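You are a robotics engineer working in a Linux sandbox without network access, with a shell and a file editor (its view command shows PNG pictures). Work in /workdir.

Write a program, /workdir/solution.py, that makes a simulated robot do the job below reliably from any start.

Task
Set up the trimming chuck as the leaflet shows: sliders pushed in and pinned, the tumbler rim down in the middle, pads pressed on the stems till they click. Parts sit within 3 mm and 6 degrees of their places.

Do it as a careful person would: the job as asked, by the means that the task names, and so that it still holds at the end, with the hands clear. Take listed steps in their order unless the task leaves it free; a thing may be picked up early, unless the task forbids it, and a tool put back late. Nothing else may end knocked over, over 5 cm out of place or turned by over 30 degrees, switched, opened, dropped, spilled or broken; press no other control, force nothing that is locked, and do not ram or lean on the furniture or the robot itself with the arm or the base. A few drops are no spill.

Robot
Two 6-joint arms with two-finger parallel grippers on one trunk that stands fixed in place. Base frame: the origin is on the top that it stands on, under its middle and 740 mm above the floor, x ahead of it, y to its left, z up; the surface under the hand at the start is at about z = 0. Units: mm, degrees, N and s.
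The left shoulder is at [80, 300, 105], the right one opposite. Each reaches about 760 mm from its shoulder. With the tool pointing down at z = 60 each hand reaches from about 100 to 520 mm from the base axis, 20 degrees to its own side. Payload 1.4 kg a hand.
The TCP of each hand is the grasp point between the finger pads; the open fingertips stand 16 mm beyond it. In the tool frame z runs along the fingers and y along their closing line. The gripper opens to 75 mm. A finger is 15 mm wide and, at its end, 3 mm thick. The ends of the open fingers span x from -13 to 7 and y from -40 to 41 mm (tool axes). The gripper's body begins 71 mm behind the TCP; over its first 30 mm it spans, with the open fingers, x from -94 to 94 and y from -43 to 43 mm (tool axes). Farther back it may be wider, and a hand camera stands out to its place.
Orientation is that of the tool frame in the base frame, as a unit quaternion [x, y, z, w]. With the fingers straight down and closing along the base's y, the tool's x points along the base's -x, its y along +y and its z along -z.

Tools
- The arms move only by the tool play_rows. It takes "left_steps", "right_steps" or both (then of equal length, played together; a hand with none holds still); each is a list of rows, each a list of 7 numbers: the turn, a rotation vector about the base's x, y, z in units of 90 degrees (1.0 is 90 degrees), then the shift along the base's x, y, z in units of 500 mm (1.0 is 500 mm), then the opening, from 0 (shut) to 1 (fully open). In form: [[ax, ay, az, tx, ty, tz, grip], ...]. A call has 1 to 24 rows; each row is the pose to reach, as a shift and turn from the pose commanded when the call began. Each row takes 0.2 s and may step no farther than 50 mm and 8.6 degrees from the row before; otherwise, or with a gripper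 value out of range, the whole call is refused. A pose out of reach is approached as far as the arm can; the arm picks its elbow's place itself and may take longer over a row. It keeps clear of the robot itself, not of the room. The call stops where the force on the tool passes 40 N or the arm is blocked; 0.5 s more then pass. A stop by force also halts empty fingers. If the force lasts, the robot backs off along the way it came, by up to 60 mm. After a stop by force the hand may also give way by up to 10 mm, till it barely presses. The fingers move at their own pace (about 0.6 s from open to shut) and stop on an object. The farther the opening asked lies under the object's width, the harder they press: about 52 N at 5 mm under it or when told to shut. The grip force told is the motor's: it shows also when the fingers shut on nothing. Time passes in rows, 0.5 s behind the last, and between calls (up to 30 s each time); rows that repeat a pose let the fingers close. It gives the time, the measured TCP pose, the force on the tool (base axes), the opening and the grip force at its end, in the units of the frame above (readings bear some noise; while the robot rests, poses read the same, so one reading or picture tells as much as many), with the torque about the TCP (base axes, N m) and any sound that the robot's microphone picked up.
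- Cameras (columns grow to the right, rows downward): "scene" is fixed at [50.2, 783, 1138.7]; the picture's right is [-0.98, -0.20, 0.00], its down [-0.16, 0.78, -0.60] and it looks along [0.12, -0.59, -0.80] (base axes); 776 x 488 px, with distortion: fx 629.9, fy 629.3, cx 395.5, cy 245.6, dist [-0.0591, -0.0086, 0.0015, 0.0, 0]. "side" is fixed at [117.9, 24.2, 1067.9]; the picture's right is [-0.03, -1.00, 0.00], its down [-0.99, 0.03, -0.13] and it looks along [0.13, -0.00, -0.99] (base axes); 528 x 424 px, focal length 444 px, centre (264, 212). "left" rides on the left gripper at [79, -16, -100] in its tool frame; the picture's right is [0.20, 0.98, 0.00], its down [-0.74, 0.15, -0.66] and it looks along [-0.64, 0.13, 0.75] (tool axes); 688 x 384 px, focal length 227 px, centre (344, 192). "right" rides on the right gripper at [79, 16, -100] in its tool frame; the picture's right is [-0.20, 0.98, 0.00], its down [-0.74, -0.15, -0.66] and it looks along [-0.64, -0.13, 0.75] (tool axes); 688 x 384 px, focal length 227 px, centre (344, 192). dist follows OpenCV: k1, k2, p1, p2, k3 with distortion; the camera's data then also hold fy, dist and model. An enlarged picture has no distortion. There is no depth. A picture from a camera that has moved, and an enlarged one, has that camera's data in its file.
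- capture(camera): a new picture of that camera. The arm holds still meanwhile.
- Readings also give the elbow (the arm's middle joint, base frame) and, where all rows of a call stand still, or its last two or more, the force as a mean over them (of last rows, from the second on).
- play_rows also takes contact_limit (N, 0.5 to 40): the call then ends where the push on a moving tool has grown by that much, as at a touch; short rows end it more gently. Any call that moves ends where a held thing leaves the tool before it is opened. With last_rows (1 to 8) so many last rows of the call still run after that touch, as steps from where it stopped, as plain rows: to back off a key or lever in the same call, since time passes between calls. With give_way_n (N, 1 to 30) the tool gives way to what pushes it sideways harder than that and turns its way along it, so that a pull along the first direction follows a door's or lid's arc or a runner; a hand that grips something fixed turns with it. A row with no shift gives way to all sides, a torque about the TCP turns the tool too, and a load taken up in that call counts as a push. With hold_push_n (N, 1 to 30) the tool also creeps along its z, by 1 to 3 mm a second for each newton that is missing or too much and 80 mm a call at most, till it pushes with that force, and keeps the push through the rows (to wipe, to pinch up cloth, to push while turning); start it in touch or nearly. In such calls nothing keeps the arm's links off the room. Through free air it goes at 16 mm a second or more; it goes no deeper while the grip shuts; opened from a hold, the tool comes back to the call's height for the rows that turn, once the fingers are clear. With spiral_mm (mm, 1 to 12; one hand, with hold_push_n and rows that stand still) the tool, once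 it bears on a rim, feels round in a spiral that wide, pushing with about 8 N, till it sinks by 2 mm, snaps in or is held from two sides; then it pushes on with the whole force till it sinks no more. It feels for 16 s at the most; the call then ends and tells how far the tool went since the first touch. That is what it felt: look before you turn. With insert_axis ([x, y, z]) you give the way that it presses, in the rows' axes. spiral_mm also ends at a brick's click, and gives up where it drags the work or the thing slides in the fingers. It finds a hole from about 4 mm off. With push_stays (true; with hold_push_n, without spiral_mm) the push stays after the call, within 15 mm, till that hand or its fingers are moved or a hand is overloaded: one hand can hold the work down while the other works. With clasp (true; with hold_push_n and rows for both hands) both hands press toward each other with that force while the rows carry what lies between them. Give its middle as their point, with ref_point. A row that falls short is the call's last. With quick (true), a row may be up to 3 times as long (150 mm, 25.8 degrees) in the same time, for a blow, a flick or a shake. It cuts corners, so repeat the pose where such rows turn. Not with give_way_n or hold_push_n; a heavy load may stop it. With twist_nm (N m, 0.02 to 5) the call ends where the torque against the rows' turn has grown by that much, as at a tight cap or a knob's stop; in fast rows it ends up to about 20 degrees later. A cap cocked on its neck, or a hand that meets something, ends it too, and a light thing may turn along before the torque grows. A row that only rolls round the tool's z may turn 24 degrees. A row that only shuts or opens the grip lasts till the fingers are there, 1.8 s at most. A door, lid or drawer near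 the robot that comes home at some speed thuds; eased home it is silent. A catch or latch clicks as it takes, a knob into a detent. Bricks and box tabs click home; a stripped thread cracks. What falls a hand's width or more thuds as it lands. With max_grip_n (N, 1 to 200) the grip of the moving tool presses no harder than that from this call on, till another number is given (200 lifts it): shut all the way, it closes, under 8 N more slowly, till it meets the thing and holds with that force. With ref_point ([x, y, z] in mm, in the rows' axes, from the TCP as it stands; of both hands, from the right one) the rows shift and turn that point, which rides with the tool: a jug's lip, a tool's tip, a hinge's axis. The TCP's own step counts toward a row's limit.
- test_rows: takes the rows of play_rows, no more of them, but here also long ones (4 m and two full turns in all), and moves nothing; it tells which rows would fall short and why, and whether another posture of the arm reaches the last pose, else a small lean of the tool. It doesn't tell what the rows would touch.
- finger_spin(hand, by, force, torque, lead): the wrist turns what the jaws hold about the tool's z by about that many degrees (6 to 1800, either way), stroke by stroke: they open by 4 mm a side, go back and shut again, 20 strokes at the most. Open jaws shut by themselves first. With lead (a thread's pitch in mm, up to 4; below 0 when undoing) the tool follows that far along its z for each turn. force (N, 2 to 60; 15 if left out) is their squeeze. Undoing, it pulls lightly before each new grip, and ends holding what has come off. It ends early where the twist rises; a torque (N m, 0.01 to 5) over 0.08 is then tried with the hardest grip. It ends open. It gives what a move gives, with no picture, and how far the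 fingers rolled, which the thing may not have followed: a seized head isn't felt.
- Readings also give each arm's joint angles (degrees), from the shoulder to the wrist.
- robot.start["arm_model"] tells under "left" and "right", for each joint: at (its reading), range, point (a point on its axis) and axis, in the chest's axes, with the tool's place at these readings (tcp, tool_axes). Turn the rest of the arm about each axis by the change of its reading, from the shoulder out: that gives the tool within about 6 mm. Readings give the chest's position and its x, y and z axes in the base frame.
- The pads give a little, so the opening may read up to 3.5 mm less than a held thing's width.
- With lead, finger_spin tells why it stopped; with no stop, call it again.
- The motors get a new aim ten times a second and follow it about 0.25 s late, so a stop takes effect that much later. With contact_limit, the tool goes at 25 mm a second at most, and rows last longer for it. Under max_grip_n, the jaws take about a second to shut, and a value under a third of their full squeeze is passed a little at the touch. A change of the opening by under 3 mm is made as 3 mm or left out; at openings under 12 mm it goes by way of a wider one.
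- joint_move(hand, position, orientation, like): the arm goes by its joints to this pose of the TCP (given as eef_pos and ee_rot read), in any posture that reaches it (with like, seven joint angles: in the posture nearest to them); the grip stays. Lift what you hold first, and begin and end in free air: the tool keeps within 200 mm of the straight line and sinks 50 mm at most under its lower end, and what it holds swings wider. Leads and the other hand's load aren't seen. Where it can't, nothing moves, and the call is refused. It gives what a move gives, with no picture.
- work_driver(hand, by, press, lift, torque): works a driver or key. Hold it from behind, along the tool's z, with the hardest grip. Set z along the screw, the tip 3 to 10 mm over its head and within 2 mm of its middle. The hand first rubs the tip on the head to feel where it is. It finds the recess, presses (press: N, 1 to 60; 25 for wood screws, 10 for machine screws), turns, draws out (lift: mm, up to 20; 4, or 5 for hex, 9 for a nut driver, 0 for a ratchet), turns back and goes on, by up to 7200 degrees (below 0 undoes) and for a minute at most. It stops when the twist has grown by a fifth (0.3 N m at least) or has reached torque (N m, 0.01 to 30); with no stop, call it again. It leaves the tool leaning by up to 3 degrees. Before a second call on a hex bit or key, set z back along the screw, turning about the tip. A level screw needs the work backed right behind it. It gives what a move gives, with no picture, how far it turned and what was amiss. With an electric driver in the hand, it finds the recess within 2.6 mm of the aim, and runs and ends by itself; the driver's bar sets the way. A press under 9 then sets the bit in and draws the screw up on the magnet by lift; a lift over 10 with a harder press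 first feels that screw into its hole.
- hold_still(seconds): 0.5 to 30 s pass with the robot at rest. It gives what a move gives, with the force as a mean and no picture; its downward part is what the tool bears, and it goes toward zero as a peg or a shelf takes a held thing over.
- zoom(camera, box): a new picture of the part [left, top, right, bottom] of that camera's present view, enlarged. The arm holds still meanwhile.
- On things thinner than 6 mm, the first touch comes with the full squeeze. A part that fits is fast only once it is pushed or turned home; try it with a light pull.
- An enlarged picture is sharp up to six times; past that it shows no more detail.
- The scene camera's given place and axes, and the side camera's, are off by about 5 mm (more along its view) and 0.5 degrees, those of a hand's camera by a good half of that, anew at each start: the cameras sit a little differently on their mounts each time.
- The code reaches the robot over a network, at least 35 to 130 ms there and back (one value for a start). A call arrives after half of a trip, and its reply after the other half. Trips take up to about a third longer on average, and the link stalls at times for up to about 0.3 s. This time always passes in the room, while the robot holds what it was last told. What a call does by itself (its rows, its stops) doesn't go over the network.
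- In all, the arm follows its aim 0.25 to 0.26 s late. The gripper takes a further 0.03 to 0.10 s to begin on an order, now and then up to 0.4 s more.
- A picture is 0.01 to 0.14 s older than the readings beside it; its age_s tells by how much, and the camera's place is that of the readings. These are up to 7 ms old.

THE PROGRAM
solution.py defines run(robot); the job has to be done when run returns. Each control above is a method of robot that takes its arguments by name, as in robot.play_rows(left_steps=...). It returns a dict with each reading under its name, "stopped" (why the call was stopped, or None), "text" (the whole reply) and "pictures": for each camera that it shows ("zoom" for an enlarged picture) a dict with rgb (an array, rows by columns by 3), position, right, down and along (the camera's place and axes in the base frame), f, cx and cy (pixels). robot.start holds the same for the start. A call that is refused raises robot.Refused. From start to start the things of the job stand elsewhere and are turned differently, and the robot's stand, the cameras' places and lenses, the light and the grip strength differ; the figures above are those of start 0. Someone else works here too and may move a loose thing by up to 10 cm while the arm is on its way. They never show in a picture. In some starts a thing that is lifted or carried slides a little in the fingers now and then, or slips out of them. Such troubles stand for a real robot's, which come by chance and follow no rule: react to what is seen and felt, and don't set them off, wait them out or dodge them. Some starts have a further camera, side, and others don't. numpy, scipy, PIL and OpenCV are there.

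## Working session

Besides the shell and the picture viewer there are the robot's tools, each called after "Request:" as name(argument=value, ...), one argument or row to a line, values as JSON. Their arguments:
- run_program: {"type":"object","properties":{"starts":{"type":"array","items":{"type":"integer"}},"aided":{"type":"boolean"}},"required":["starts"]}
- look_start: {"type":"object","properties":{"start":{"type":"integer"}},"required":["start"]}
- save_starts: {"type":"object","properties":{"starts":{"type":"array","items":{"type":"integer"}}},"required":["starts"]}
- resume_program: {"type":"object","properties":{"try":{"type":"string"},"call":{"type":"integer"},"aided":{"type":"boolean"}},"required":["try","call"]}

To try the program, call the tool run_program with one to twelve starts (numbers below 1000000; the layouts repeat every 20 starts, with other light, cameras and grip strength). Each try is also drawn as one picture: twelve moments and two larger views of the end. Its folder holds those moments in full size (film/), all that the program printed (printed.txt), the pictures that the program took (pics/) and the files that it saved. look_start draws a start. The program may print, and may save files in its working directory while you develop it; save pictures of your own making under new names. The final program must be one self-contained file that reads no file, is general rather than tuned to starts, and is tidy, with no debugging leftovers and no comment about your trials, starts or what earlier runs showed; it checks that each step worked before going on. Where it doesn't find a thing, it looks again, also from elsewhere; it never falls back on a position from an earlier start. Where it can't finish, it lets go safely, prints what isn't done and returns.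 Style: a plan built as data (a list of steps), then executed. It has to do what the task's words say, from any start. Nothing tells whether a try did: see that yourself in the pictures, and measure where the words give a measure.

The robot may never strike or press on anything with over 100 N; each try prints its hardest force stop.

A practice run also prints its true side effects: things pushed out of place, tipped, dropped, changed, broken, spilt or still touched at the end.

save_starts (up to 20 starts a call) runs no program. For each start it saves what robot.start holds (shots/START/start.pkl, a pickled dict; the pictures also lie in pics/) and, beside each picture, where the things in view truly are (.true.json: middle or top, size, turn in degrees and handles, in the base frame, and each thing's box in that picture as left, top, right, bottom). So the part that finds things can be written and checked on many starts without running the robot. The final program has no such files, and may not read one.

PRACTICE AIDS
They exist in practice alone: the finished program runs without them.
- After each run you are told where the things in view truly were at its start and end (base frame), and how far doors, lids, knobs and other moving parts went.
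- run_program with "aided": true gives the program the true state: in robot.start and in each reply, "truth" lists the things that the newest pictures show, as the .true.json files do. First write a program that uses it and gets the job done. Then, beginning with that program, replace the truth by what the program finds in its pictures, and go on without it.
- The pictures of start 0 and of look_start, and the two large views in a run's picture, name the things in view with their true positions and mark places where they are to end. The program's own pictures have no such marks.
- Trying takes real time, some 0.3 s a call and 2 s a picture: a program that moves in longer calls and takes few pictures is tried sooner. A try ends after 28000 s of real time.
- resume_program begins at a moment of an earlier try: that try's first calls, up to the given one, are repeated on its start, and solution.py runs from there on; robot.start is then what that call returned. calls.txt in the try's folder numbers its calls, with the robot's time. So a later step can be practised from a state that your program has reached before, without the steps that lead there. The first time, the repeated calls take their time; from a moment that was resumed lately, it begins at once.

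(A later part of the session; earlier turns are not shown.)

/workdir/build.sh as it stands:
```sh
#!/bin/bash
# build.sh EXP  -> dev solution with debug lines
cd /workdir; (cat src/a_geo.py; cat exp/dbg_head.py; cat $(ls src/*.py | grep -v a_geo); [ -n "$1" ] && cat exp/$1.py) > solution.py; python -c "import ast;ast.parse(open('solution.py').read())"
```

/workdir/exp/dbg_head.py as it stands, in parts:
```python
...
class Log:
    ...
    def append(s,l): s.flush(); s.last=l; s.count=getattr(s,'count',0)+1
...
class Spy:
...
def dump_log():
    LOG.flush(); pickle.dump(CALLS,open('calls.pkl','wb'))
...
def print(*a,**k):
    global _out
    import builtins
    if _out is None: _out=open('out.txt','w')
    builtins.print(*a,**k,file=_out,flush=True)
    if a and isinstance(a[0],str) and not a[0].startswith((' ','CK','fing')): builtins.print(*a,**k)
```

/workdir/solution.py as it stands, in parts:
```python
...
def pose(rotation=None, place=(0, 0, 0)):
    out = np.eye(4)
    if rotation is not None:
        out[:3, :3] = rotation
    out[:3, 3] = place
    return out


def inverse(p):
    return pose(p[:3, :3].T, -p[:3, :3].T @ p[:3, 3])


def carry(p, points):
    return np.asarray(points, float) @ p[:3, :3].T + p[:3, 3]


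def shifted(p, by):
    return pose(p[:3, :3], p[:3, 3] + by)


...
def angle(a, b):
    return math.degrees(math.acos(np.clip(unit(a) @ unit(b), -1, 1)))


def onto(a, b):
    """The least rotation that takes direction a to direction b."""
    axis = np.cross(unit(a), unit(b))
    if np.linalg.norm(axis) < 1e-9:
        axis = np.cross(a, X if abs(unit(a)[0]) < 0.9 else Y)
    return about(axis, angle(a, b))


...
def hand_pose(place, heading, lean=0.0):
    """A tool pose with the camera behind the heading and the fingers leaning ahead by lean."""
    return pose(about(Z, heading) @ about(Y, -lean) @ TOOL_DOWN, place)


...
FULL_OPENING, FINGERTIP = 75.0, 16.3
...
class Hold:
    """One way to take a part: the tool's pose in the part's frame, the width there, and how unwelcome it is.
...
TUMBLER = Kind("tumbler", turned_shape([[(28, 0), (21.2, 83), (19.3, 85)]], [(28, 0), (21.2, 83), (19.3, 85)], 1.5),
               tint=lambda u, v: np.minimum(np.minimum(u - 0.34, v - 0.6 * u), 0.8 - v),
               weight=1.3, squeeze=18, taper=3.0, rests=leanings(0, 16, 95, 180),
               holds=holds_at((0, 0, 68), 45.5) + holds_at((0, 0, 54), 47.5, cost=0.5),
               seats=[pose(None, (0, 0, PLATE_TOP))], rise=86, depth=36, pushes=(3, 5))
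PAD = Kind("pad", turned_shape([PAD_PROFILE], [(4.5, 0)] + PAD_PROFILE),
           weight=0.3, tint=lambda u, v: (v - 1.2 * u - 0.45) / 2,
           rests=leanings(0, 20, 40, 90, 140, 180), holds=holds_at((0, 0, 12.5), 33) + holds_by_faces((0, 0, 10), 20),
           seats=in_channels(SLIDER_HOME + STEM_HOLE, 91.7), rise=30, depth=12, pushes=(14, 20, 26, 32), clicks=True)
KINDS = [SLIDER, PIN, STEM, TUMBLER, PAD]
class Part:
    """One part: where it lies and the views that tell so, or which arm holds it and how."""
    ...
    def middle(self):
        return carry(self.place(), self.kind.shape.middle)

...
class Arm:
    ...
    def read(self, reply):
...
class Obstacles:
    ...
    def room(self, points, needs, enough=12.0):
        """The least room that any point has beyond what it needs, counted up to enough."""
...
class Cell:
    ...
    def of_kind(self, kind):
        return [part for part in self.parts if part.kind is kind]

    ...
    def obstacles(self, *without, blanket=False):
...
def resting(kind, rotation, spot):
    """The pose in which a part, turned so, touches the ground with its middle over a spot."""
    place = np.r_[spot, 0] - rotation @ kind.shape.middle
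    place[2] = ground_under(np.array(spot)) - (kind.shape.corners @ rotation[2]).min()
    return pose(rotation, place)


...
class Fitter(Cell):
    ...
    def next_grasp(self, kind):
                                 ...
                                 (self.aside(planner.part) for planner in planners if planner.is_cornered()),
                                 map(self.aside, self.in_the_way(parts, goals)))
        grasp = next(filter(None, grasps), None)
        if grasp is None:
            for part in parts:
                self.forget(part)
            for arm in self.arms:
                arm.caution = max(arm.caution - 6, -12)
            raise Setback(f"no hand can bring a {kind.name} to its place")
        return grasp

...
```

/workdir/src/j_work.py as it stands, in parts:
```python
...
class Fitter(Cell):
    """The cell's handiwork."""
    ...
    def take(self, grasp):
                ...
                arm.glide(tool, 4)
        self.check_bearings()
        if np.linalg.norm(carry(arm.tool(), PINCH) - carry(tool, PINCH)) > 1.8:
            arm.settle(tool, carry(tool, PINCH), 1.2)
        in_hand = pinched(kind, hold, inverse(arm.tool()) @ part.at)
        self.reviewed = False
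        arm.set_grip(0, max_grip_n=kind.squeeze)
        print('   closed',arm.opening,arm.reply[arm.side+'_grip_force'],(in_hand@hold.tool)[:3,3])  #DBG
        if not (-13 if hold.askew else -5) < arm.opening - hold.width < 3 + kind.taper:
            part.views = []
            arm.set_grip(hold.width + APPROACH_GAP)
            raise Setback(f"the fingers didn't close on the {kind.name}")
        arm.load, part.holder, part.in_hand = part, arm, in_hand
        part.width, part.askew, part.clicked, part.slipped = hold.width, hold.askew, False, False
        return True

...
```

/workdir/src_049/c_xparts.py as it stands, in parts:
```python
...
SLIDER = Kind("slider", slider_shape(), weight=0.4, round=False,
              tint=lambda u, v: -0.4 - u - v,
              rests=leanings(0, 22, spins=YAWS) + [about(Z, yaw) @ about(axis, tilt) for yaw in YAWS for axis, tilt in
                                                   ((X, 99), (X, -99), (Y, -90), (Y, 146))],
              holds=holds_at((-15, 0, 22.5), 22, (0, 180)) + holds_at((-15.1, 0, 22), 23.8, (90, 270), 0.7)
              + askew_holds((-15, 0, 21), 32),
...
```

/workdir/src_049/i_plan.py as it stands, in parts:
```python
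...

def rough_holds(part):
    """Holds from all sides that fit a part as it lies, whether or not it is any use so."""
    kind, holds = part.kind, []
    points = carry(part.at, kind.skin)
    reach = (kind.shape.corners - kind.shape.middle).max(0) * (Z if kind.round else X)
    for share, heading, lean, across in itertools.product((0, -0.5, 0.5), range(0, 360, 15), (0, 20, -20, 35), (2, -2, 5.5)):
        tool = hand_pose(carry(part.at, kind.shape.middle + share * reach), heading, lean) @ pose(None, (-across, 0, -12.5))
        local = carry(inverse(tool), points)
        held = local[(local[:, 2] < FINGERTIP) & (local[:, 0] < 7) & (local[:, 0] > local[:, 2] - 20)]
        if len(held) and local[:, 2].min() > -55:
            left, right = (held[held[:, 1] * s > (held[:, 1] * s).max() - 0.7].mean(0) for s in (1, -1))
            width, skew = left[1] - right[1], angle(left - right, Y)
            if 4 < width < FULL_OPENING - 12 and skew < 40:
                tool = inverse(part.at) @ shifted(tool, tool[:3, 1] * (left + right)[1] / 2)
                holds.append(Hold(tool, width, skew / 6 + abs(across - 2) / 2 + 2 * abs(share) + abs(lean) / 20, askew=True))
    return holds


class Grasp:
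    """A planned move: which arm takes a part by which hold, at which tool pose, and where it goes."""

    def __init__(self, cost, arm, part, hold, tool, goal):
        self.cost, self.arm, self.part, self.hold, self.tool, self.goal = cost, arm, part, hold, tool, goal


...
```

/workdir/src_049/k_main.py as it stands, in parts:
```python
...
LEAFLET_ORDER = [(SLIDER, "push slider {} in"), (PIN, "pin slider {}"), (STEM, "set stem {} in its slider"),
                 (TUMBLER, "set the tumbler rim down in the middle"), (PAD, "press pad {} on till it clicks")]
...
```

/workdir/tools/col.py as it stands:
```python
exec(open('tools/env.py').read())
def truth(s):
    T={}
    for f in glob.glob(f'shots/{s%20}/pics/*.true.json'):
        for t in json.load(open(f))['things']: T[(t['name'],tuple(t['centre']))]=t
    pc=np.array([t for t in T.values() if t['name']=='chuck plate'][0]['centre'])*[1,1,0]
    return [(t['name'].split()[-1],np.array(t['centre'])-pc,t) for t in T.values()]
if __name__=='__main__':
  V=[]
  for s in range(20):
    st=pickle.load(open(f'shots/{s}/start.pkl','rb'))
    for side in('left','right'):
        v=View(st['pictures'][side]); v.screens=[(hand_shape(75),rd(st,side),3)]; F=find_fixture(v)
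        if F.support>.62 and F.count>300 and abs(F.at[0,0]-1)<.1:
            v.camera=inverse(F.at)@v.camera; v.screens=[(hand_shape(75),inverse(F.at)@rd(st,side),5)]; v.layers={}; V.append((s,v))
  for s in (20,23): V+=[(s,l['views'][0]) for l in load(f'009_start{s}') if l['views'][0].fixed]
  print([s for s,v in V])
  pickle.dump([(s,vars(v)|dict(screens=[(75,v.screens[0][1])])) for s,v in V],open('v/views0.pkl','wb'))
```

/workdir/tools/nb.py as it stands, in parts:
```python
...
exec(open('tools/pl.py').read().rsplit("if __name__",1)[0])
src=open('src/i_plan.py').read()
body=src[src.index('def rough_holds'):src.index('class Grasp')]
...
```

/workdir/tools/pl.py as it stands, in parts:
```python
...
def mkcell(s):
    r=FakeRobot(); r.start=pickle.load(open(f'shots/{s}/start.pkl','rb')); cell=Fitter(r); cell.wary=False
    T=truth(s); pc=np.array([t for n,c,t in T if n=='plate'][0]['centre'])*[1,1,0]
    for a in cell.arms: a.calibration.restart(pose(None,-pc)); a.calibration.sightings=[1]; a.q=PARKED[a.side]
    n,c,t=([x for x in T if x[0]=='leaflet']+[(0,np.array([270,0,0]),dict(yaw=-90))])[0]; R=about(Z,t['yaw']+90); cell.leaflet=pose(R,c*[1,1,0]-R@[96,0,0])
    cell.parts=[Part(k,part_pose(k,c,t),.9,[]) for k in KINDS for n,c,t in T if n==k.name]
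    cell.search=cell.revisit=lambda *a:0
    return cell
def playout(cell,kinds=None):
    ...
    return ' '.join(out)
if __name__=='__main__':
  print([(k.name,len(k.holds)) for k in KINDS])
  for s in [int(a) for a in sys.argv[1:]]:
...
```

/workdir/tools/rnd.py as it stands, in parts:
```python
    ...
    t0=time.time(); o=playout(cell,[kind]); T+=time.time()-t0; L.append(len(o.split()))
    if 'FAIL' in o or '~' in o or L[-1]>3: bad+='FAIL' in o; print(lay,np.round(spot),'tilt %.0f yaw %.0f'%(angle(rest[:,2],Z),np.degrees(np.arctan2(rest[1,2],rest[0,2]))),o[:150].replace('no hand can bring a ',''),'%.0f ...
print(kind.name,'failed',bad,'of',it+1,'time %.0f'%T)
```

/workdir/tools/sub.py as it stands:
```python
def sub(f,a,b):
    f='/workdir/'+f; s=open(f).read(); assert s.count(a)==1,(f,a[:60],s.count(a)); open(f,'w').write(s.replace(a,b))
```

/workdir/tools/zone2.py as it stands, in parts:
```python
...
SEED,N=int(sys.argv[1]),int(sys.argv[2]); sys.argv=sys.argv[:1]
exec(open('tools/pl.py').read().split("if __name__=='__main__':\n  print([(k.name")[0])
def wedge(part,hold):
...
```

```bash
cd /workdir && python3 - <<'EOF'
exec(open('/workdir/tools/sub.py').read())
s=open('src/i_plan.py').read()
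a=s.index('def rough_holds(part):'); b=s.index('class Grasp:')
new='''def rough_holds(part):
    """Holds from all sides that fit a part as it lies, whether or not it is any use so; those that only graze it cost more."""
    kind, holds = part.kind, []
    points = carry(part.at, kind.skin)
    reach = (kind.shape.corners - kind.shape.middle).max(0) * (Z if kind.round else X)
    for share, heading, lean, across, back in itertools.product((0, -0.5, 0.5), range(0, 360, 15), (0, 20, -20, 35),
                                                                (2, -2, 5.5), (12.5, 5)):
        tool = hand_pose(carry(part.at, kind.shape.middle + share * reach), heading, lean) @ pose(None, (-across, 0, -back))
        local = carry(inverse(tool), points)
        inset = np.min([FINGERTIP - local[:, 2], 7 - local[:, 0], local[:, 0] - local[:, 2] + 20], 0)
        held, firm = local[inset > 0], local[inset > 2.5]
        if len(held) and local[:, 2].min() > -55:
            left, right = (held[held[:, 1] * s > (held[:, 1] * s).max() - 0.7].mean(0) for s in (1, -1))
            width, skew = left[1] - right[1], angle(left - right, Y)
            if 4 < width < FULL_OPENING - 12 and skew < 40:
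                tool = inverse(part.at) @ shifted(tool, tool[:3, 1] * (left + right)[1] / 2)
                graze = 1 - np.ptp(firm[:, 1]) / width if len(firm) else 1
                cost = skew / 6 + abs(across - 2) / 2 + 2 * abs(share) + abs(lean) / 20 + 12 * graze
                holds.append(Hold(tool, width, cost, askew=True))
    return holds


'''
open('src/i_plan.py','w').write(s[:a]+new+s[b:])
sub('src/j_work.py',"        if not (-13 if hold.askew else -5) < arm.opening - hold.width < 3 + kind.taper:",
"        if not -(hold.width / 2 if hold.askew else 5) < arm.opening - hold.width < 3 + kind.taper:")
EOF
cat resume.txt; : > resume.txt; grep -n "resume" exp/dbg_head.py exp/wrap.py | head; ./build.sh wrap; cat tools/o.sh
```

```text
runs/041_start6/ck_86.pkl 86
exp/dbg_head.py:41:    f='/workdir/resume.txt'
#!/bin/bash
# o.sh RUN START [from-pattern] [n] : filtered out.txt
f=$(ls -d /workdir/runs/$1*_start$2)/out.txt
if [ -n "$3" ]; then grep -v "^     " $f | grep -v "regard\|closed" | grep -m1 -B${5:-2} -A${4:-30} "$3" | cut -c1-150; else grep "take\|put\|Trouble\|cannot\|gone\|search\|cpu [0-9]\|Not done\|set up" $f | cut -c1-110; fi
```

```bash
cd /workdir && sed -n 30,60p exp/dbg_head.py; cat exp/wrap.py | head -30; cat exp/slip.py | head -40
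```

```text
            for k in KINDS:
                if o is k.shape: return 'S'+k.name
        if isinstance(o,dict) and ('smooth' in o or 'shades' in o): return 'layers'
        if isinstance(o,dict) and 'time_s' in o: return 'reply'
    def reducer_override(s,o):
        if type(o).__module__=='<run_path>' and not isinstance(o,type): return (dict,(),) if False else NotImplemented
        return NotImplemented
def checkpoint(cell,name):
    import types; m=types.ModuleType('<run_path>'); m.__dict__.update(globals()); sys.modules[Cell.__module__]=m
def restore(robot):
    f='/workdir/resume.txt'
    if robot.start['time_s']<1: return None
    import types; m=types.ModuleType('<run_path>'); m.__dict__.update(globals()); sys.modules[Cell.__module__]=m
    class Up(pickle.Unpickler):
        def persistent_load(s,p):
            if p=='robot': return robot
            if p=='layers': return {}
            if p=='reply': return robot.start
            k=[k for k in KINDS if k.name==p[1:]][0]; return k if p[0]=='K' else k.shape
    path,n=open(f).read().split(); robot.n=int(n)
    c=Up(open('/workdir/'+path,'rb')).load()
    if not hasattr(c,'strays'): c.strays=0
    return c
_out=None
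def print(*a,**k):
    global _out
    import builtins
    if _out is None: _out=open('out.txt','w')
    builtins.print(*a,**k,file=_out,flush=True)
    if a and isinstance(a[0],str) and not a[0].startswith((' ','CK','fing')): builtins.print(*a,**k)
_run=run
def run(robot):
    try: _run(Spy(robot))
    finally: dump_log(); print('  cpu',time.process_time())
import json
_cfg=json.load(open('/workdir/drop.json'))
_st=dict(rng=None,armed=False,seen={},plan=None)
_take=Fitter.take
def take(self,grasp):
    if _st['rng'] is None:
        rng=_st['rng']=np.random.default_rng(int(abs(self.robot.start['left_eef_pos'][0]*1000+self.robot.start['right_eef_pos'][2]*77777+self.robot.start['left_ft_force'][2]*1313))+_cfg['seed'])
        _st['plan']={k.name:set(rng.choice(len(k.seats),min(len(k.seats),_cfg['n'].get(k.name,0)),replace=False)) for k in KINDS}
    ok=_take(self,grasp)
    if ok:
        name=grasp.part.kind.name; i=_st['seen'].get(name,0); _st['seen'][name]=i+1
        if i in _st['plan'][name]: _st['armed']=grasp.arm.tool()[2,3]+_st['rng'].uniform(*_cfg['height'])
    return ok
Fitter.take=take
_send=Arm.send
def send(self,rows,options):
    if self.load and _st['armed']:
        ks=[k for k,row in enumerate(rows) if self.tool(row)[2,3]>_st['armed']]
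        if ks:
            _st['armed']=False
            _send(self,rows[:ks[0]+1],options)
            print('DROP',self.load.kind.name,self.load.middle())
            g=self.grip; self.grip=min(75,self.opening+_cfg['open']); _send(self,[self.aim]*3,{}); self.grip=g; _send(self,[self.aim]*2,{})
            self.load.slipped=True
            return 'the thing left the tool'
    return _send(self,rows,options)
Arm.send=send
_run=run
def run(robot):
    try: _run(Spy(robot))
    finally: dump_log(); print('  cpu',time.process_time())
```

Request:
run_program(
  starts=[936],
)

```text
start 936: the program ran to its end; ended at 709 s after 463 calls; force stops 0; side effects: none; picture: runs/051_start936/film.png
truly, at the start (base frame, mm): jaw slider middle [460.0, 256.0, 26.0], turned -118.0 degrees; locking pin middle [445.0, 315.0, 30.0], turned -90.0 degrees; jaw stem middle [445.0, -125.0, 42.0], turned -90.0 degrees; jaw slider middle [360.0, 225.0, 26.0], turned 0.0 degrees; locking pin middle [390.0, 315.0, 30.0], turned -90.0 degrees; jaw stem middle [395.0, -125.0, 42.0], turned -90.0 degrees; jaw slider middle [182.0, 193.0, 14.0], turned -50.0 degrees; locking pin middle [335.0, 315.0, 30.0], turned -90.0 degrees; jaw stem middle [345.0, -125.0, 42.0], turned -90.0 degrees; upturned tumbler middle [131.0, -154.0, 24.0], turned 89.0 degrees; jaw pad middle [515.0, -173.0, 17.0], turned -93.0 degrees; jaw pad middle [484.0, -250.0, 22.0], turned 155.0 degrees; jaw pad middle [320.0, -229.0, 22.0], turned -168.0 degrees; chuck plate middle [355.0, 50.0, 28.0], turned -90.0 degrees; chuck board middle [355.0, 50.0, 14.0], turned -90.0 degrees; chuck leaflet middle [631.0, 129.0, 133.0], turned -88.0 degrees
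truly, at the end (base frame, mm): jaw slider middle [325.0, 101.0, 50.0], turned 120.0 degrees; locking pin middle [318.0, 114.0, 46.0], turned -151.0 degrees; jaw stem middle [396.0, 49.0, 74.0], turned -76.0 degrees; jaw slider middle [325.0, -1.0, 50.0], turned -120.0 degrees; locking pin middle [429.0, 50.0, 46.0], turned -84.0 degrees; jaw stem middle [334.0, 85.0, 74.0], turned -59.0 degrees; jaw slider middle [414.0, 50.0, 50.0], turned 1.0 degrees; locking pin middle [318.0, -14.0, 46.0], turned 153.0 degrees; jaw stem middle [334.0, 15.0, 74.0], turned -78.0 degrees; upturned tumbler middle [355.0, 51.0, 71.0], turned 80.0 degrees; jaw pad middle [334.0, 15.0, 102.0], turned -107.0 degrees; jaw pad middle [396.0, 49.0, 102.0], turned 157.0 degrees; jaw pad middle [334.0, 85.0, 102.0], turned -79.0 degrees; orange t-shirt middle [364.0, 632.0, 32.0], its own corners (two of the hem, then the upper outer ends) [[359.0, 711.0, 1.0], [369.0, 639.0, 1.0], [266.0, 582.0, 1.0], [441.0, 687.0, 1.0]], the middle of its top edge [342.0, 548.0, 5.0], 21% lying open; chuck plate middle [355.0, 50.0, 28.0], turned -90.0 degrees; chuck board middle [355.0, 50.0, 14.0], turned -90.0 degrees
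The chuck is set up.
```

```bash
cd /workdir && grep -v "^     " runs/051_start936/out.txt | grep -v regard | awk '/take pin/{exit} {print}' | tail -32 | cut -c1-150
```

```text
   id pad new [ 129. -300.   22.] tilt 0 merit 0.88 views 1
   id pad new [ 160. -223.   17.] tilt 89 merit 0.82 views 1
CK 34 look 9 t=50 cpu=14 MB 202
 take slider [104.44 206.08  25.81] left to 1 cost 2.5 lean 0
   study slider [104.48 206.7   24.32] tilt 0 merit 0.82 first 0.82 
   id tumbler new [-20. 537.  26.] tilt 96 merit 0.28 views 1
   study slider [104.6  206.86  24.44] tilt 0 merit 0.82 first 0.82 
   id pin new [-32. 497.  10.] tilt 92 merit 0.33 views 1
   id tumbler new [ -2. 531.  26.] tilt 97 merit 0.22 views 1
   closed 21.2 56.7 [ 0.17  0.   -1.57]
 put slider 1 [-29.5  51.1  35.8] tilt 0
   held at [-0.86  0.19 -0.59]
   study slider [-29.25  50.41  48.63] tilt 1 merit 0.85 first 0.85 seat 1 True [-0.89  0.07 -1.17] 0.7
CK 65 look 15 t=99 cpu=18 MB 202
 take slider [  5.23 175.19  25.65] left to 2 cost 2.4 lean 0
   study slider [  5.71 175.06  24.91] tilt 0 merit 0.86 first 0.86 
   id tumbler new [  3. 523.  25.] tilt 95 merit 0.38 views 1
   study slider [  5.73 174.98  25.02] tilt 0 merit 0.86 first 0.86 
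   closed 21.3 57.0 [0.23 0.   0.06]
   id pad known [ 160. -223.   16.] tilt 90 merit 0.84 views 2
 put slider 2 [-29.5 -51.1  35.8] tilt 0
   held at [ 0.23  0.49 -0.57]
   study slider [-29.18 -51.43  49.06] tilt 0 merit 0.83 first 0.83 seat 2 True [ 0.16  0.43 -0.74] 0.2
CK 96 look 21 t=145 cpu=22 MB 202
 take slider [-173.25  143.21   13.74] left to 0 cost 3.6 lean 0
   study slider [-173.63  142.64   13.  ] tilt 0 merit 0.91 first 0.91 
   study slider [-173.71  142.2    12.83] tilt 0 merit 0.89 first 0.89 
   closed 22.9 57.6 [-0.91  0.   -0.61]
 put slider 0 [59.   0.  35.8] tilt 0
   held at [ 0.06 -0.33 -0.3 ]
   study slider [59.23 -0.33 48.96] tilt 0 merit 0.87 first 0.87 seat 0 True [ 0.18 -0.3  -0.84] 0.7
CK 125 look 27 t=186 cpu=24 MB 202
```

```bash
cd /workdir && cat > exp/sl.py <<'EOF'
LEAFLET_ORDER[1:]=[]
def restore(robot):
    c=Fitter(robot); c.pressed={(SLIDER,k) for k in range(3)}; c.review=None
    return c
Fitter.review=lambda self: setattr(self,'reviewed',True)
_run=run
def run(robot):
    try: _run(Spy(robot))
    finally: dump_log(); print('  cpu',time.process_time())
EOF
./build.sh sl
```

```text
(no output)
```

Request:
resume_program(
  try="050_start936",
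  call=96,
)

```text
start 936: the program ran to its end; ended at 314 s after 93 calls; force stops 0; side effects: none; picture: runs/052_start936/film.png
truly, at the start (base frame, mm): jaw slider middle [460.0, 256.0, 26.0], turned -118.0 degrees; locking pin middle [445.0, 315.0, 30.0], turned -90.0 degrees; jaw stem middle [445.0, -125.0, 42.0], turned -90.0 degrees; jaw slider middle [360.0, 225.0, 26.0], turned 0.0 degrees; locking pin middle [390.0, 315.0, 30.0], turned -90.0 degrees; jaw stem middle [395.0, -125.0, 42.0], turned -90.0 degrees; jaw slider middle [182.0, 193.0, 14.0], turned -50.0 degrees; locking pin middle [335.0, 315.0, 30.0], turned -90.0 degrees; jaw stem middle [345.0, -125.0, 42.0], turned -90.0 degrees; upturned tumbler middle [131.0, -154.0, 24.0], turned 89.0 degrees; jaw pad middle [515.0, -173.0, 17.0], turned -93.0 degrees; jaw pad middle [484.0, -250.0, 22.0], turned 155.0 degrees; jaw pad middle [320.0, -229.0, 22.0], turned -168.0 degrees; chuck plate middle [355.0, 50.0, 28.0], turned -90.0 degrees; chuck board middle [355.0, 50.0, 14.0], turned -90.0 degrees; chuck leaflet middle [631.0, 129.0, 133.0], turned -88.0 degrees
truly, at the end (base frame, mm): jaw slider middle [326.0, 101.0, 50.0], turned 120.0 degrees; locking pin middle [445.0, 315.0, 30.0], turned -90.0 degrees; jaw stem middle [445.0, -125.0, 42.0], turned -90.0 degrees; jaw slider middle [414.0, 50.0, 50.0], turned 0.0 degrees; locking pin middle [390.0, 315.0, 30.0], turned -90.0 degrees; jaw stem middle [395.0, -125.0, 42.0], turned -90.0 degrees; jaw slider middle [326.0, -1.0, 50.0], turned -120.0 degrees; locking pin middle [335.0, 315.0, 30.0], turned -90.0 degrees; jaw stem middle [345.0, -125.0, 42.0], turned -90.0 degrees; upturned tumbler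 middle [131.0, -154.0, 24.0], turned 89.0 degrees; jaw pad middle [515.0, -173.0, 17.0], turned -93.0 degrees; jaw pad middle [484.0, -250.0, 22.0], turned 155.0 degrees; jaw pad middle [320.0, -229.0, 22.0], turned -168.0 degrees; orange t-shirt middle [364.0, 632.0, 32.0], its own corners (two of the hem, then the upper outer ends) [[359.0, 711.0, 1.0], [369.0, 639.0, 1.0], [266.0, 582.0, 1.0], [441.0, 687.0, 1.0]], the middle of its top edge [342.0, 548.0, 5.0], 21% lying open; chuck plate middle [355.0, 50.0, 28.0], turned -90.0 degrees; chuck board middle [355.0, 50.0, 14.0], turned -90.0 degrees
The chuck is set up.
```

```bash
cd /workdir && grep -v "^     " runs/052_start936/out.txt | grep -v " id " | tail -32 | cut -c1-170
```

```text
fingers 0.97 [ 3.52  1.17 -0.74]
  search [  40. -280.   24.] right 205 ['pad']
CK 34 look 9 t=201 cpu=14 MB 197
 take slider [-28.98  51.08  48.75] left to 1 cost 2.5 lean 0
   study slider [-29.09  50.57  48.48] tilt 0 merit 0.84 first 0.84 seat 1 True [-0.67 -0.11 -1.32] 0.3
CK 38 look 10 t=211 cpu=15 MB 197
 take slider [58.77  0.48 49.25] left to 0 cost 3.4 lean 10
   study slider [59.3   0.34 49.23] tilt 0 merit 0.82 first 0.82 seat 0 True [ 0.32  0.31 -0.57] 0.2
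CK 41 look 11 t=214 cpu=16 MB 197
 take slider [-200.6   201.9    14.01] left to None cost 10.0 lean 20
   study slider [-200.8   201.93   15.07] tilt 0 merit 0.76 first 0.76 
   study slider [-199.67  202.24   13.53] tilt 0 merit 0.89 first 0.89 
   closed 53.0 57.2 [-0.94  0.   -0.2 ]
   regard 0.90 382 [-0.89  0.07 -0.71] [ 0.23 -0.07  0.37] trim [-1.72  0.18 -0.03]
 put slider None [-94.99 149.99  12.03] tilt 0
   study slider [-95.04 152.5   24.17] tilt 0 merit 0.83 first 0.83 
CK 61 look 15 t=261 cpu=39 MB 217
 take slider [-95.04 152.5   24.17] left to 2 cost 2.4 lean 0
   study slider [-94.1  151.77  24.18] tilt 0 merit 0.83 first 0.83 
   study slider [-94.23 151.85  24.82] tilt 0 merit 0.86 first 0.86 
   closed 21.3 56.9 [-0.28  0.   -0.33]
   regard 0.82 214 [-0.5   0.12 -0.75] [0.11 0.06 0.09] trim [ 0.8   0.66 -0.84]
 put slider 2 [-29.5 -51.1  35.8] tilt 0
   regard 0.82 213 [ 0.02 -0.01 -0.02] [ 0.05  0.02 -0.04] trim [-1.31 -1.41 -0.33]
   regard 0.73 175 [ 0.17 -0.03 -0.2 ] [-0.18  0.08 -0.02] trim [ 0.55 -0.1   0.08]
   held at [ 0.29  0.2  -0.57]
   study slider [-29.54 -51.09  49.27] tilt 0 merit 0.83 first 0.83 seat 2 True [ 0.03  0.04 -0.53] 0.4
CK 92 look 21 t=308 cpu=42 MB 217
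CK 92 look 21 t=308 cpu=42 MB 217
CK 93 look 21 t=314 cpu=42 MB 217
The chuck is set up.
  cpu 42.153899468
```

```bash
cd /workdir && cp final_049.py solution.py; cat > tools/mv.py <<'EOF'
# mv.py SEED N : the part of a kind nearest to a foot is moved by 3..10 cm; is there a plan for it?
import sys
SEED,N=int(sys.argv[1]),int(sys.argv[2]); sys.argv=sys.argv[:1]
exec(open('tools/pl.py').read().split("if __name__=='__main__':\n  print([(k.name")[0])
if os.environ.get('NEW'): exec(open(os.environ['NEW']).read())
rng=np.random.default_rng(SEED); n=0; bad=0
while n<N:
    s=int(rng.integers(20)); kind=[SLIDER,TUMBLER,PAD][rng.integers(3)]; a,d=rng.uniform(0,2*math.pi),rng.uniform(30,100)
    cell=mkcell(s); pc=-cell.arms[0].calibration.base[:3,3]
    if not cell.of_kind(kind): continue
    feet=[np.array([80,300,0])-pc,np.array([80,-300,0])-pc]
    p=min(cell.of_kind(kind),key=lambda p:min(np.linalg.norm(p.middle()-f) for f in feet))
    spot=p.middle()[:2]+d*np.array([math.cos(a),math.sin(a)])
    R=p.at[:3,:3]
    if 5<angle(R[:,2],Z)<60: R=onto(R[:,2],Z)@R
    at=resting(kind,R,spot); pts=carry(at,kind.skin)+[0,0,2.5]
    if cell.obstacles(p).room(pts,np.zeros(len(pts)))<1 or (spot+pc[:2])[0]<40: continue
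    n+=1
    if min(np.linalg.norm(spot-f[:2]) for f in feet)>150 and (spot+pc[:2])[0]>120: continue
    p.at=at
    for k in KINDS:
        if k is kind: break
        cell.parts=[q for q in cell.parts if q.kind is not k]+[Part(k,a,.9,[]) for a in k.seats]
        for j,q in enumerate(cell.of_kind(k)): q.seat=j
    t0=time.time(); o=playout(cell,[kind]); bad+='FAIL' in o
    if 'FAIL' in o or '~' in o: print(s,kind.name,(spot+pc[:2]).round(),'tilt %.0f yaw %.0f'%(angle(R[:,2],Z),math.degrees(math.atan2(*R[1::-1,2 if kind.round else 0]))),'%.0fs'%(time.time()-t0),o.replace('no hand can bring a ','').replace(' to its place',''),flush=True)
print('moves',n,'bad',bad)
EOF
(timeout 570 python3 tools/pl.py $(seq 0 19) > v/z0.txt 2>&1 & timeout 570 python3 tools/mv.py 0 120 > v/z1.txt 2>&1; wait); cut -c1-60 v/z0.txt | awk '{print $1,$2}' | tr '\n' ';'; grep -c FAIL v/z0.txt; grep "~" v/z0.txt | cut -c1-140; cat v/z1.txt
```

```text
[('slider', 408),;0 7s;1 7s;2 6s;3 10s;4 7s;5 13s;6 7s;7 15s;8 8s;9 6s;10 7s;11 7s;12 7s;13 8s;14 7s;15 8s;16 20s;17 7s;18 8s;19 7s;0
13 slider [118. 297.] tilt 0 yaw 84 25s sl1L:2/-0 sl0L:2/-0 FAIL(slider)
moves 120 bad 1
```

```bash
cd /workdir && python3 - <<'EOF'
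exec(open('/workdir/tools/sub.py').read())
sub('src/i_plan.py','"""Holds from all sides that fit a part as it lies, whether or not it is any use so; those that only graze it cost more."""',
'"""Holds from all sides that fit a part as it lies, whether or not it is any use so. A mere graze costs more."""')
EOF
./final.sh; diff final_049.py solution.py; awk '{print length}' solution.py | sort -n | tail -1; grep -n -E "DBG|LOG|checkpoint|restore|open\(|pickle|truth" solution.py; cp solution.py final_053.py; cp -r src src_053
```

```text
2413 solution.py
1865c1865
<     """Holds from all sides that fit a part as it lies, whether or not it is any use so."""
---
>     """Holds from all sides that fit a part as it lies, whether or not it is any use so. A mere graze costs more."""
1869,1870c1869,1871
<     for share, heading, lean, across in itertools.product((0, -0.5, 0.5), range(0, 360, 15), (0, 20, -20, 35), (2, -2, 5.5)):
<         tool = hand_pose(carry(part.at, kind.shape.middle + share * reach), heading, lean) @ pose(None, (-across, 0, -12.5))
---
>     for share, heading, lean, across, back in itertools.product((0, -0.5, 0.5), range(0, 360, 15), (0, 20, -20, 35),
>                                                                 (2, -2, 5.5), (12.5, 5)):
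>         tool = hand_pose(carry(part.at, kind.shape.middle + share * reach), heading, lean) @ pose(None, (-across, 0, -back))
1872c1873,1874
<         held = local[(local[:, 2] < FINGERTIP) & (local[:, 0] < 7) & (local[:, 0] > local[:, 2] - 20)]
---
>         inset = np.min([FINGERTIP - local[:, 2], 7 - local[:, 0], local[:, 0] - local[:, 2] + 20], 0)
>         held, firm = local[inset > 0], local[inset > 2.5]
1878c1880,1882
<                 holds.append(Hold(tool, width, skew / 6 + abs(across - 2) / 2 + 2 * abs(share) + abs(lean) / 20, askew=True))
---
>                 graze = 1 - np.ptp(firm[:, 1]) / width if len(firm) else 1
>                 cost = skew / 6 + abs(across - 2) / 2 + 2 * abs(share) + abs(lean) / 20 + 12 * graze
>                 holds.append(Hold(tool, width, cost, askew=True))
2120c2124
<         if not (-13 if hold.askew else -5) < arm.opening - hold.width < 3 + kind.taper:
---
>         if not -(hold.width / 2 if hold.askew else 5) < arm.opening - hold.width < 3 + kind.taper:
126
```

Request:
run_program(
  starts=[1005,1022,1041,1069,1093,1118],
)

```text
start 1005: the program ran to its end; ended at 646 s after 439 calls; force stops 0; side effects: none; picture: runs/053_start1005/film.png
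truly, at the start (base frame, mm): jaw slider middle [441.0, 249.0, 26.0], turned -9.0 degrees; locking pin middle [395.0, 315.0, 30.0], turned -90.0 degrees; jaw stem middle [395.0, -125.0, 42.0], turned -90.0 degrees; jaw slider middle [313.0, 245.0, 26.0], turned 156.0 degrees; locking pin middle [340.0, 315.0, 30.0], turned -90.0 degrees; jaw stem middle [345.0, -125.0, 42.0], turned -90.0 degrees; jaw slider middle [135.0, 238.0, 19.0], turned -129.0 degrees; locking pin middle [285.0, 315.0, 30.0], turned -90.0 degrees; jaw stem middle [295.0, -125.0, 42.0], turned -90.0 degrees; upturned tumbler middle [210.0, -140.0, 55.0], turned -90.0 degrees; jaw pad middle [454.0, -250.0, 17.0], turned 136.0 degrees; jaw pad middle [344.0, -204.0, 22.0], turned 4.0 degrees; jaw pad middle [264.0, -205.0, 22.0], turned 90.0 degrees; chuck plate middle [305.0, 50.0, 28.0], turned -90.0 degrees; chuck board middle [305.0, 50.0, 14.0], turned -90.0 degrees; chuck leaflet middle [585.0, 36.0, 133.0], turned -89.0 degrees
truly, at the end (base frame, mm): jaw slider middle [364.0, 50.0, 50.0], turned 0.0 degrees; locking pin middle [268.0, 114.0, 46.0], turned -151.0 degrees; jaw stem middle [346.0, 50.0, 74.0], turned -75.0 degrees; jaw slider middle [275.0, 101.0, 50.0], turned 119.0 degrees; locking pin middle [268.0, -14.0, 46.0], turned 150.0 degrees; jaw stem middle [284.0, 85.0, 74.0], turned -59.0 degrees; jaw slider middle [275.0, -2.0, 50.0], turned -120.0 degrees; locking pin middle [379.0, 50.0, 46.0], turned -89.0 degrees; jaw stem middle [283.0, 14.0, 74.0], turned -59.0 degrees; upturned tumbler middle [306.0, 51.0, 71.0], turned -59.0 degrees; jaw pad middle [346.0, 50.0, 102.0], turned 146.0 degrees; jaw pad middle [283.0, 14.0, 102.0], turned 45.0 degrees; jaw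 pad middle [284.0, 85.0, 102.0], turned 178.0 degrees; orange t-shirt middle [314.0, 632.0, 32.0], its own corners (two of the hem, then the upper outer ends) [[309.0, 711.0, 1.0], [319.0, 639.0, 1.0], [216.0, 582.0, 1.0], [391.0, 687.0, 1.0]], the middle of its top edge [292.0, 548.0, 5.0], 21% lying open; chuck plate middle [305.0, 50.0, 28.0], turned -90.0 degrees; chuck board middle [305.0, 50.0, 14.0], turned -90.0 degrees
The chuck is set up.

start 1022: the program ran to its end; ended at 629 s after 421 calls; force stops 0; side effects: none; picture: runs/053_start1022/film.png
truly, at the start (base frame, mm): jaw slider middle [448.0, 225.0, 26.0], turned 0.0 degrees; locking pin middle [488.0, 301.0, 29.0], turned -27.0 degrees; jaw stem middle [445.0, -125.0, 42.0], turned -90.0 degrees; jaw slider middle [360.0, 225.0, 26.0], turned 0.0 degrees; locking pin middle [390.0, 315.0, 30.0], turned -90.0 degrees; jaw stem middle [395.0, -125.0, 42.0], turned -90.0 degrees; jaw slider middle [272.0, 225.0, 26.0], turned 0.0 degrees; locking pin middle [335.0, 315.0, 30.0], turned -90.0 degrees; jaw stem middle [345.0, -125.0, 42.0], turned -90.0 degrees; upturned tumbler middle [260.0, -140.0, 55.0], turned -90.0 degrees; jaw pad middle [406.0, -192.0, 22.0], turned -161.0 degrees; jaw pad middle [341.0, -272.0, 16.0], turned 88.0 degrees; jaw pad middle [314.0, -205.0, 22.0], turned 90.0 degrees; chuck plate middle [355.0, 50.0, 28.0], turned -90.0 degrees; chuck board middle [355.0, 50.0, 14.0], turned -90.0 degrees; chuck leaflet middle [626.0, 85.0, 133.0], turned -86.0 degrees
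truly, at the end (base frame, mm): jaw slider middle [414.0, 50.0, 50.0], turned 0.0 degrees; locking pin middle [318.0, 114.0, 46.0], turned -83.0 degrees; jaw stem middle [396.0, 50.0, 74.0], turned -76.0 degrees; jaw slider middle [326.0, -2.0, 50.0], turned -120.0 degrees; locking pin middle [429.0, 50.0, 46.0], turned -90.0 degrees; jaw stem middle [335.0, 14.0, 74.0], turned -75.0 degrees; jaw slider middle [325.0, 101.0, 50.0], turned 120.0 degrees; locking pin middle [318.0, -14.0, 46.0], turned 149.0 degrees; jaw stem middle [334.0, 85.0, 74.0], turned -59.0 degrees; upturned tumbler middle [355.0, 50.0, 71.0], turned -64.0 degrees; jaw pad middle [334.0, 85.0, 102.0], turned -89.0 degrees; jaw pad middle [396.0, 50.0, 102.0], turned -168.0 degrees; jaw pad middle [335.0, 14.0, 102.0], turned 135.0 degrees; chuck plate middle [355.0, 50.0, 28.0], turned -90.0 degrees; chuck board middle [355.0, 50.0, 14.0], turned -90.0 degrees
The chuck is set up.

start 1041: the program ran to its end; ended at 598 s after 410 calls; force stops 0; side effects: none; picture: runs/053_start1041/film.png
truly, at the start (base frame, mm): jaw slider middle [488.0, 234.0, 26.0], turned -165.0 degrees; locking pin middle [445.0, 315.0, 30.0], turned -90.0 degrees; jaw stem middle [445.0, -125.0, 42.0], turned -90.0 degrees; jaw slider middle [360.0, 225.0, 26.0], turned 0.0 degrees; locking pin middle [390.0, 315.0, 30.0], turned -90.0 degrees; jaw stem middle [395.0, -125.0, 42.0], turned -90.0 degrees; jaw slider middle [244.0, 226.0, 26.0], turned 11.0 degrees; locking pin middle [335.0, 315.0, 30.0], turned -90.0 degrees; jaw stem middle [345.0, -125.0, 42.0], turned -90.0 degrees; upturned tumbler middle [175.0, -100.0, 43.0], turned 138.0 degrees; jaw pad middle [478.0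, -255.0, 22.0], turned -180.0 degrees; jaw pad middle [315.0, -259.0, 22.0], turned -73.0 degrees; jaw pad middle [314.0, -205.0, 22.0], turned 90.0 degrees; chuck plate middle [355.0, 50.0, 28.0], turned -90.0 degrees; chuck board middle [355.0, 50.0, 14.0], turned -90.0 degrees; chuck leaflet middle [637.0, 82.0, 133.0], turned -91.0 degrees
truly, at the end (base frame, mm): jaw slider middle [325.0, 101.0, 50.0], turned 120.0 degrees; locking pin middle [429.0, 50.0, 46.0], turned -83.0 degrees; jaw stem middle [396.0, 50.0, 74.0], turned -75.0 degrees; jaw slider middle [414.0, 50.0, 50.0], turned 0.0 degrees; locking pin middle [318.0, 114.0, 46.0], turned -150.0 degrees; jaw stem middle [334.0, 85.0, 74.0], turned -59.0 degrees; jaw slider middle [325.0, -1.0, 50.0], turned -120.0 degrees; locking pin middle [317.0, -14.0, 46.0], turned 149.0 degrees; jaw stem middle [334.0, 15.0, 74.0], turned -75.0 degrees; upturned tumbler middle [355.0, 51.0, 71.0], turned 152.0 degrees; jaw pad middle [334.0, 85.0, 102.0], turned -101.0 degrees; jaw pad middle [334.0, 15.0, 102.0], turned -31.0 degrees; jaw pad middle [396.0, 50.0, 102.0], turned 103.0 degrees; orange t-shirt middle [364.0, 632.0, 32.0], its own corners (two of the hem, then the upper outer ends) [[359.0, 711.0, 1.0], [369.0, 639.0, 1.0], [266.0, 582.0, 1.0], [441.0, 687.0, 1.0]], the middle of its top edge [342.0, 548.0, 5.0], 21% lying open; chuck plate middle [355.0, 50.0, 28.0], turned -90.0 degrees; chuck board middle [355.0, 50.0, 14.0], turned -90.0 degrees
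The chuck is set up.

start 1069: the program ran to its end; ended at 688 s after 452 calls; force stops 0; side effects: none; picture: runs/053_start1069/film.png
truly, at the start (base frame, mm): jaw slider middle [447.0, 220.0, 26.0], turned -88.0 degrees; locking pin middle [485.0, 317.0, 21.0], turned 91.0 degrees; jaw stem middle [445.0, -125.0, 42.0], turned -90.0 degrees; jaw slider middle [360.0, 225.0, 26.0], turned 0.0 degrees; locking pin middle [390.0, 315.0, 30.0], turned -90.0 degrees; jaw stem middle [395.0, -125.0, 42.0], turned -90.0 degrees; jaw slider middle [197.0, 209.0, 14.0], turned 90.0 degrees; locking pin middle [335.0, 315.0, 30.0], turned -90.0 degrees; jaw stem middle [345.0, -125.0, 42.0], turned -90.0 degrees; upturned tumbler middle [227.0, -119.0, 55.0], turned 102.0 degrees; jaw pad middle [478.0, -219.0, 22.0], turned 150.0 degrees; jaw pad middle [334.0, -270.0, 17.0], turned 100.0 degrees; jaw pad middle [230.0, -189.0, 22.0], turned 159.0 degrees; chuck plate middle [355.0, 50.0, 28.0], turned -90.0 degrees; chuck board middle [355.0, 50.0, 14.0], turned -90.0 degrees; chuck leaflet middle [623.0, 76.0, 133.0], turned -92.0 degrees
truly, at the end (base frame, mm): jaw slider middle [325.0, 101.0, 50.0], turned 120.0 degrees; locking pin middle [318.0, 114.0, 46.0], turned 130.0 degrees; jaw stem middle [395.0, 50.0, 74.0], turned -76.0 degrees; jaw slider middle [325.0, -1.0, 50.0], turned -120.0 degrees; locking pin middle [429.0, 50.0, 46.0], turned -90.0 degrees; jaw stem middle [334.0, 85.0, 74.0], turned -60.0 degrees; jaw slider middle [414.0, 50.0, 50.0], turned 1.0 degrees; locking pin middle [317.0, -14.0, 46.0], turned 166.0 degrees; jaw stem middle [334.0, 15.0, 74.0], turned -75.0 degrees; upturned tumbler middle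 [354.0, 50.0, 71.0], turned 104.0 degrees; jaw pad middle [334.0, 15.0, 102.0], turned -162.0 degrees; jaw pad middle [395.0, 50.0, 102.0], turned -157.0 degrees; jaw pad middle [334.0, 85.0, 102.0], turned -169.0 degrees; orange t-shirt middle [364.0, 632.0, 32.0], its own corners (two of the hem, then the upper outer ends) [[359.0, 711.0, 1.0], [369.0, 639.0, 1.0], [266.0, 582.0, 1.0], [441.0, 687.0, 1.0]], the middle of its top edge [342.0, 548.0, 5.0], 21% lying open; chuck plate middle [355.0, 50.0, 28.0], turned -90.0 degrees; chuck board middle [355.0, 50.0, 14.0], turned -90.0 degrees
The chuck is set up.

start 1093: the program ran to its end; ended at 597 s after 429 calls; force stops 0; side effects: none; picture: runs/053_start1093/film.png
truly, at the start (base frame, mm): jaw slider middle [398.0, 225.0, 26.0], turned 0.0 degrees; locking pin middle [395.0, 315.0, 30.0], turned -90.0 degrees; jaw stem middle [395.0, -125.0, 42.0], turned -90.0 degrees; jaw slider middle [305.0, 205.0, 26.0], turned -165.0 degrees; locking pin middle [340.0, 315.0, 30.0], turned -90.0 degrees; jaw stem middle [345.0, -125.0, 42.0], turned -90.0 degrees; jaw slider middle [138.0, 230.0, 14.0], turned 84.0 degrees; locking pin middle [285.0, 315.0, 30.0], turned -90.0 degrees; jaw stem middle [295.0, -125.0, 42.0], turned -90.0 degrees; upturned tumbler middle [210.0, -140.0, 55.0], turned -90.0 degrees; jaw pad middle [442.0, -236.0, 22.0], turned 19.0 degrees; jaw pad middle [332.0, -205.0, 22.0], turned 90.0 degrees; jaw pad middle [264.0, -205.0, 22.0], turned 90.0 degrees; chuck plate middle [305.0, 50.0, 28.0], turned -90.0 degrees; chuck board middle [305.0, 50.0, 14.0], turned -90.0 degrees; chuck leaflet middle [589.0, 34.0, 133.0], turned -89.0 degrees
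truly, at the end (base frame, mm): jaw slider middle [364.0, 50.0, 50.0], turned 0.0 degrees; locking pin middle [268.0, 114.0, 46.0], turned -160.0 degrees; jaw stem middle [345.0, 50.0, 74.0], turned -75.0 degrees; jaw slider middle [275.0, -1.0, 50.0], turned -120.0 degrees; locking pin middle [268.0, -15.0, 46.0], turned -177.0 degrees; jaw stem middle [284.0, 14.0, 74.0], turned -60.0 degrees; jaw slider middle [275.0, 101.0, 50.0], turned 120.0 degrees; locking pin middle [379.0, 50.0, 46.0], turned -92.0 degrees; jaw stem middle [284.0, 85.0, 74.0], turned -59.0 degrees; upturned tumbler middle [304.0, 51.0, 71.0], turned -76.0 degrees; jaw pad middle [284.0, 85.0, 102.0], turned 120.0 degrees; jaw pad middle [284.0, 14.0, 102.0], turned 138.0 degrees; jaw pad middle [345.0, 50.0, 102.0], turned 89.0 degrees; orange t-shirt middle [314.0, 632.0, 32.0], its own corners (two of the hem, then the upper outer ends) [[309.0, 711.0, 1.0], [319.0, 639.0, 1.0], [216.0, 582.0, 1.0], [391.0, 687.0, 1.0]], the middle of its top edge [292.0, 548.0, 5.0], 21% lying open; chuck plate middle [305.0, 50.0, 28.0], turned -90.0 degrees; chuck board middle [305.0, 50.0, 14.0], turned -90.0 degrees
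Trouble with 'set the tumbler rim down in the middle': the right arm was stopped: stopped in row 6 (right hand): the held thing left the tool; the commanded pose is now the measured one
The tumbler has slipped out of the right hand.
The chuck is set up.

start 1118: the program ran to its end; ended at 624 s after 423 calls; force stops 0; side effects: none; picture: runs/053_start1118/film.png
truly, at the start (base frame, mm): jaw slider middle [513.0, 172.0, 19.0], turned -89.0 degrees; locking pin middle [445.0, 265.0, 30.0], turned -90.0 degrees; jaw stem middle [445.0, -175.0, 42.0], turned -90.0 degrees; jaw slider middle [360.0, 175.0, 26.0], turned 0.0 degrees; locking pin middle [390.0, 265.0, 30.0], turned -90.0 degrees; jaw stem middle [395.0, -175.0, 42.0], turned -90.0 degrees; jaw slider middle [188.0, 148.0, 20.0], turned 162.0 degrees; locking pin middle [335.0, 265.0, 30.0], turned -90.0 degrees; jaw stem middle [345.0, -175.0, 42.0], turned -90.0 degrees; upturned tumbler middle [216.0, -201.0, 55.0], turned 47.0 degrees; jaw pad middle [460.0, -306.0, 22.0], turned 65.0 degrees; jaw pad middle [366.0, -296.0, 22.0], turned -174.0 degrees; jaw pad middle [314.0, -255.0, 22.0], turned 90.0 degrees; chuck leaflet middle [614.0, -124.0, 133.0], turned -92.0 degrees; orange t-shirt middle [364.0, 582.0, 32.0], its own corners (two of the hem, then the upper outer ends) [[359.0, 661.0, 1.0], [369.0, 589.0, 1.0], [266.0, 532.0, 1.0], [441.0, 637.0, 1.0]], the middle of its top edge [342.0, 498.0, 5.0], 21% lying open; chuck plate middle [355.0, 0.0, 28.0], turned -90.0 degrees
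truly, at the end (base frame, mm): jaw slider middle [325.0, -51.0, 50.0], turned -120.0 degrees; locking pin middle [318.0, -64.0, 46.0], turned 162.0 degrees; jaw stem middle [395.0, 0.0, 74.0], turned -60.0 degrees; jaw slider middle [414.0, 0.0, 50.0], turned 0.0 degrees; locking pin middle [429.0, 0.0, 46.0], turned -79.0 degrees; jaw stem middle [334.0, 36.0, 74.0], turned -58.0 degrees; jaw slider middle [325.0, 51.0, 50.0], turned 120.0 degrees; locking pin middle [318.0, 64.0, 46.0], turned -147.0 degrees; jaw stem middle [334.0, -35.0, 74.0], turned -74.0 degrees; upturned tumbler middle [354.0, 0.0, 71.0], turned 76.0 degrees; jaw pad middle [334.0, 36.0, 102.0], turned 155.0 degrees; jaw pad middle [334.0, -35.0, 102.0], turned -111.0 degrees; jaw pad middle [395.0, 0.0, 102.0], turned 103.0 degrees; orange t-shirt middle [364.0, 582.0, 32.0], its own corners (two of the hem, then the upper outer ends) [[359.0, 661.0, 1.0], [369.0, 589.0, 1.0], [266.0, 532.0, 1.0], [441.0, 637.0, 1.0]], the middle of its top edge [342.0, 498.0, 5.0], 21% lying open
The chuck is set up.
```

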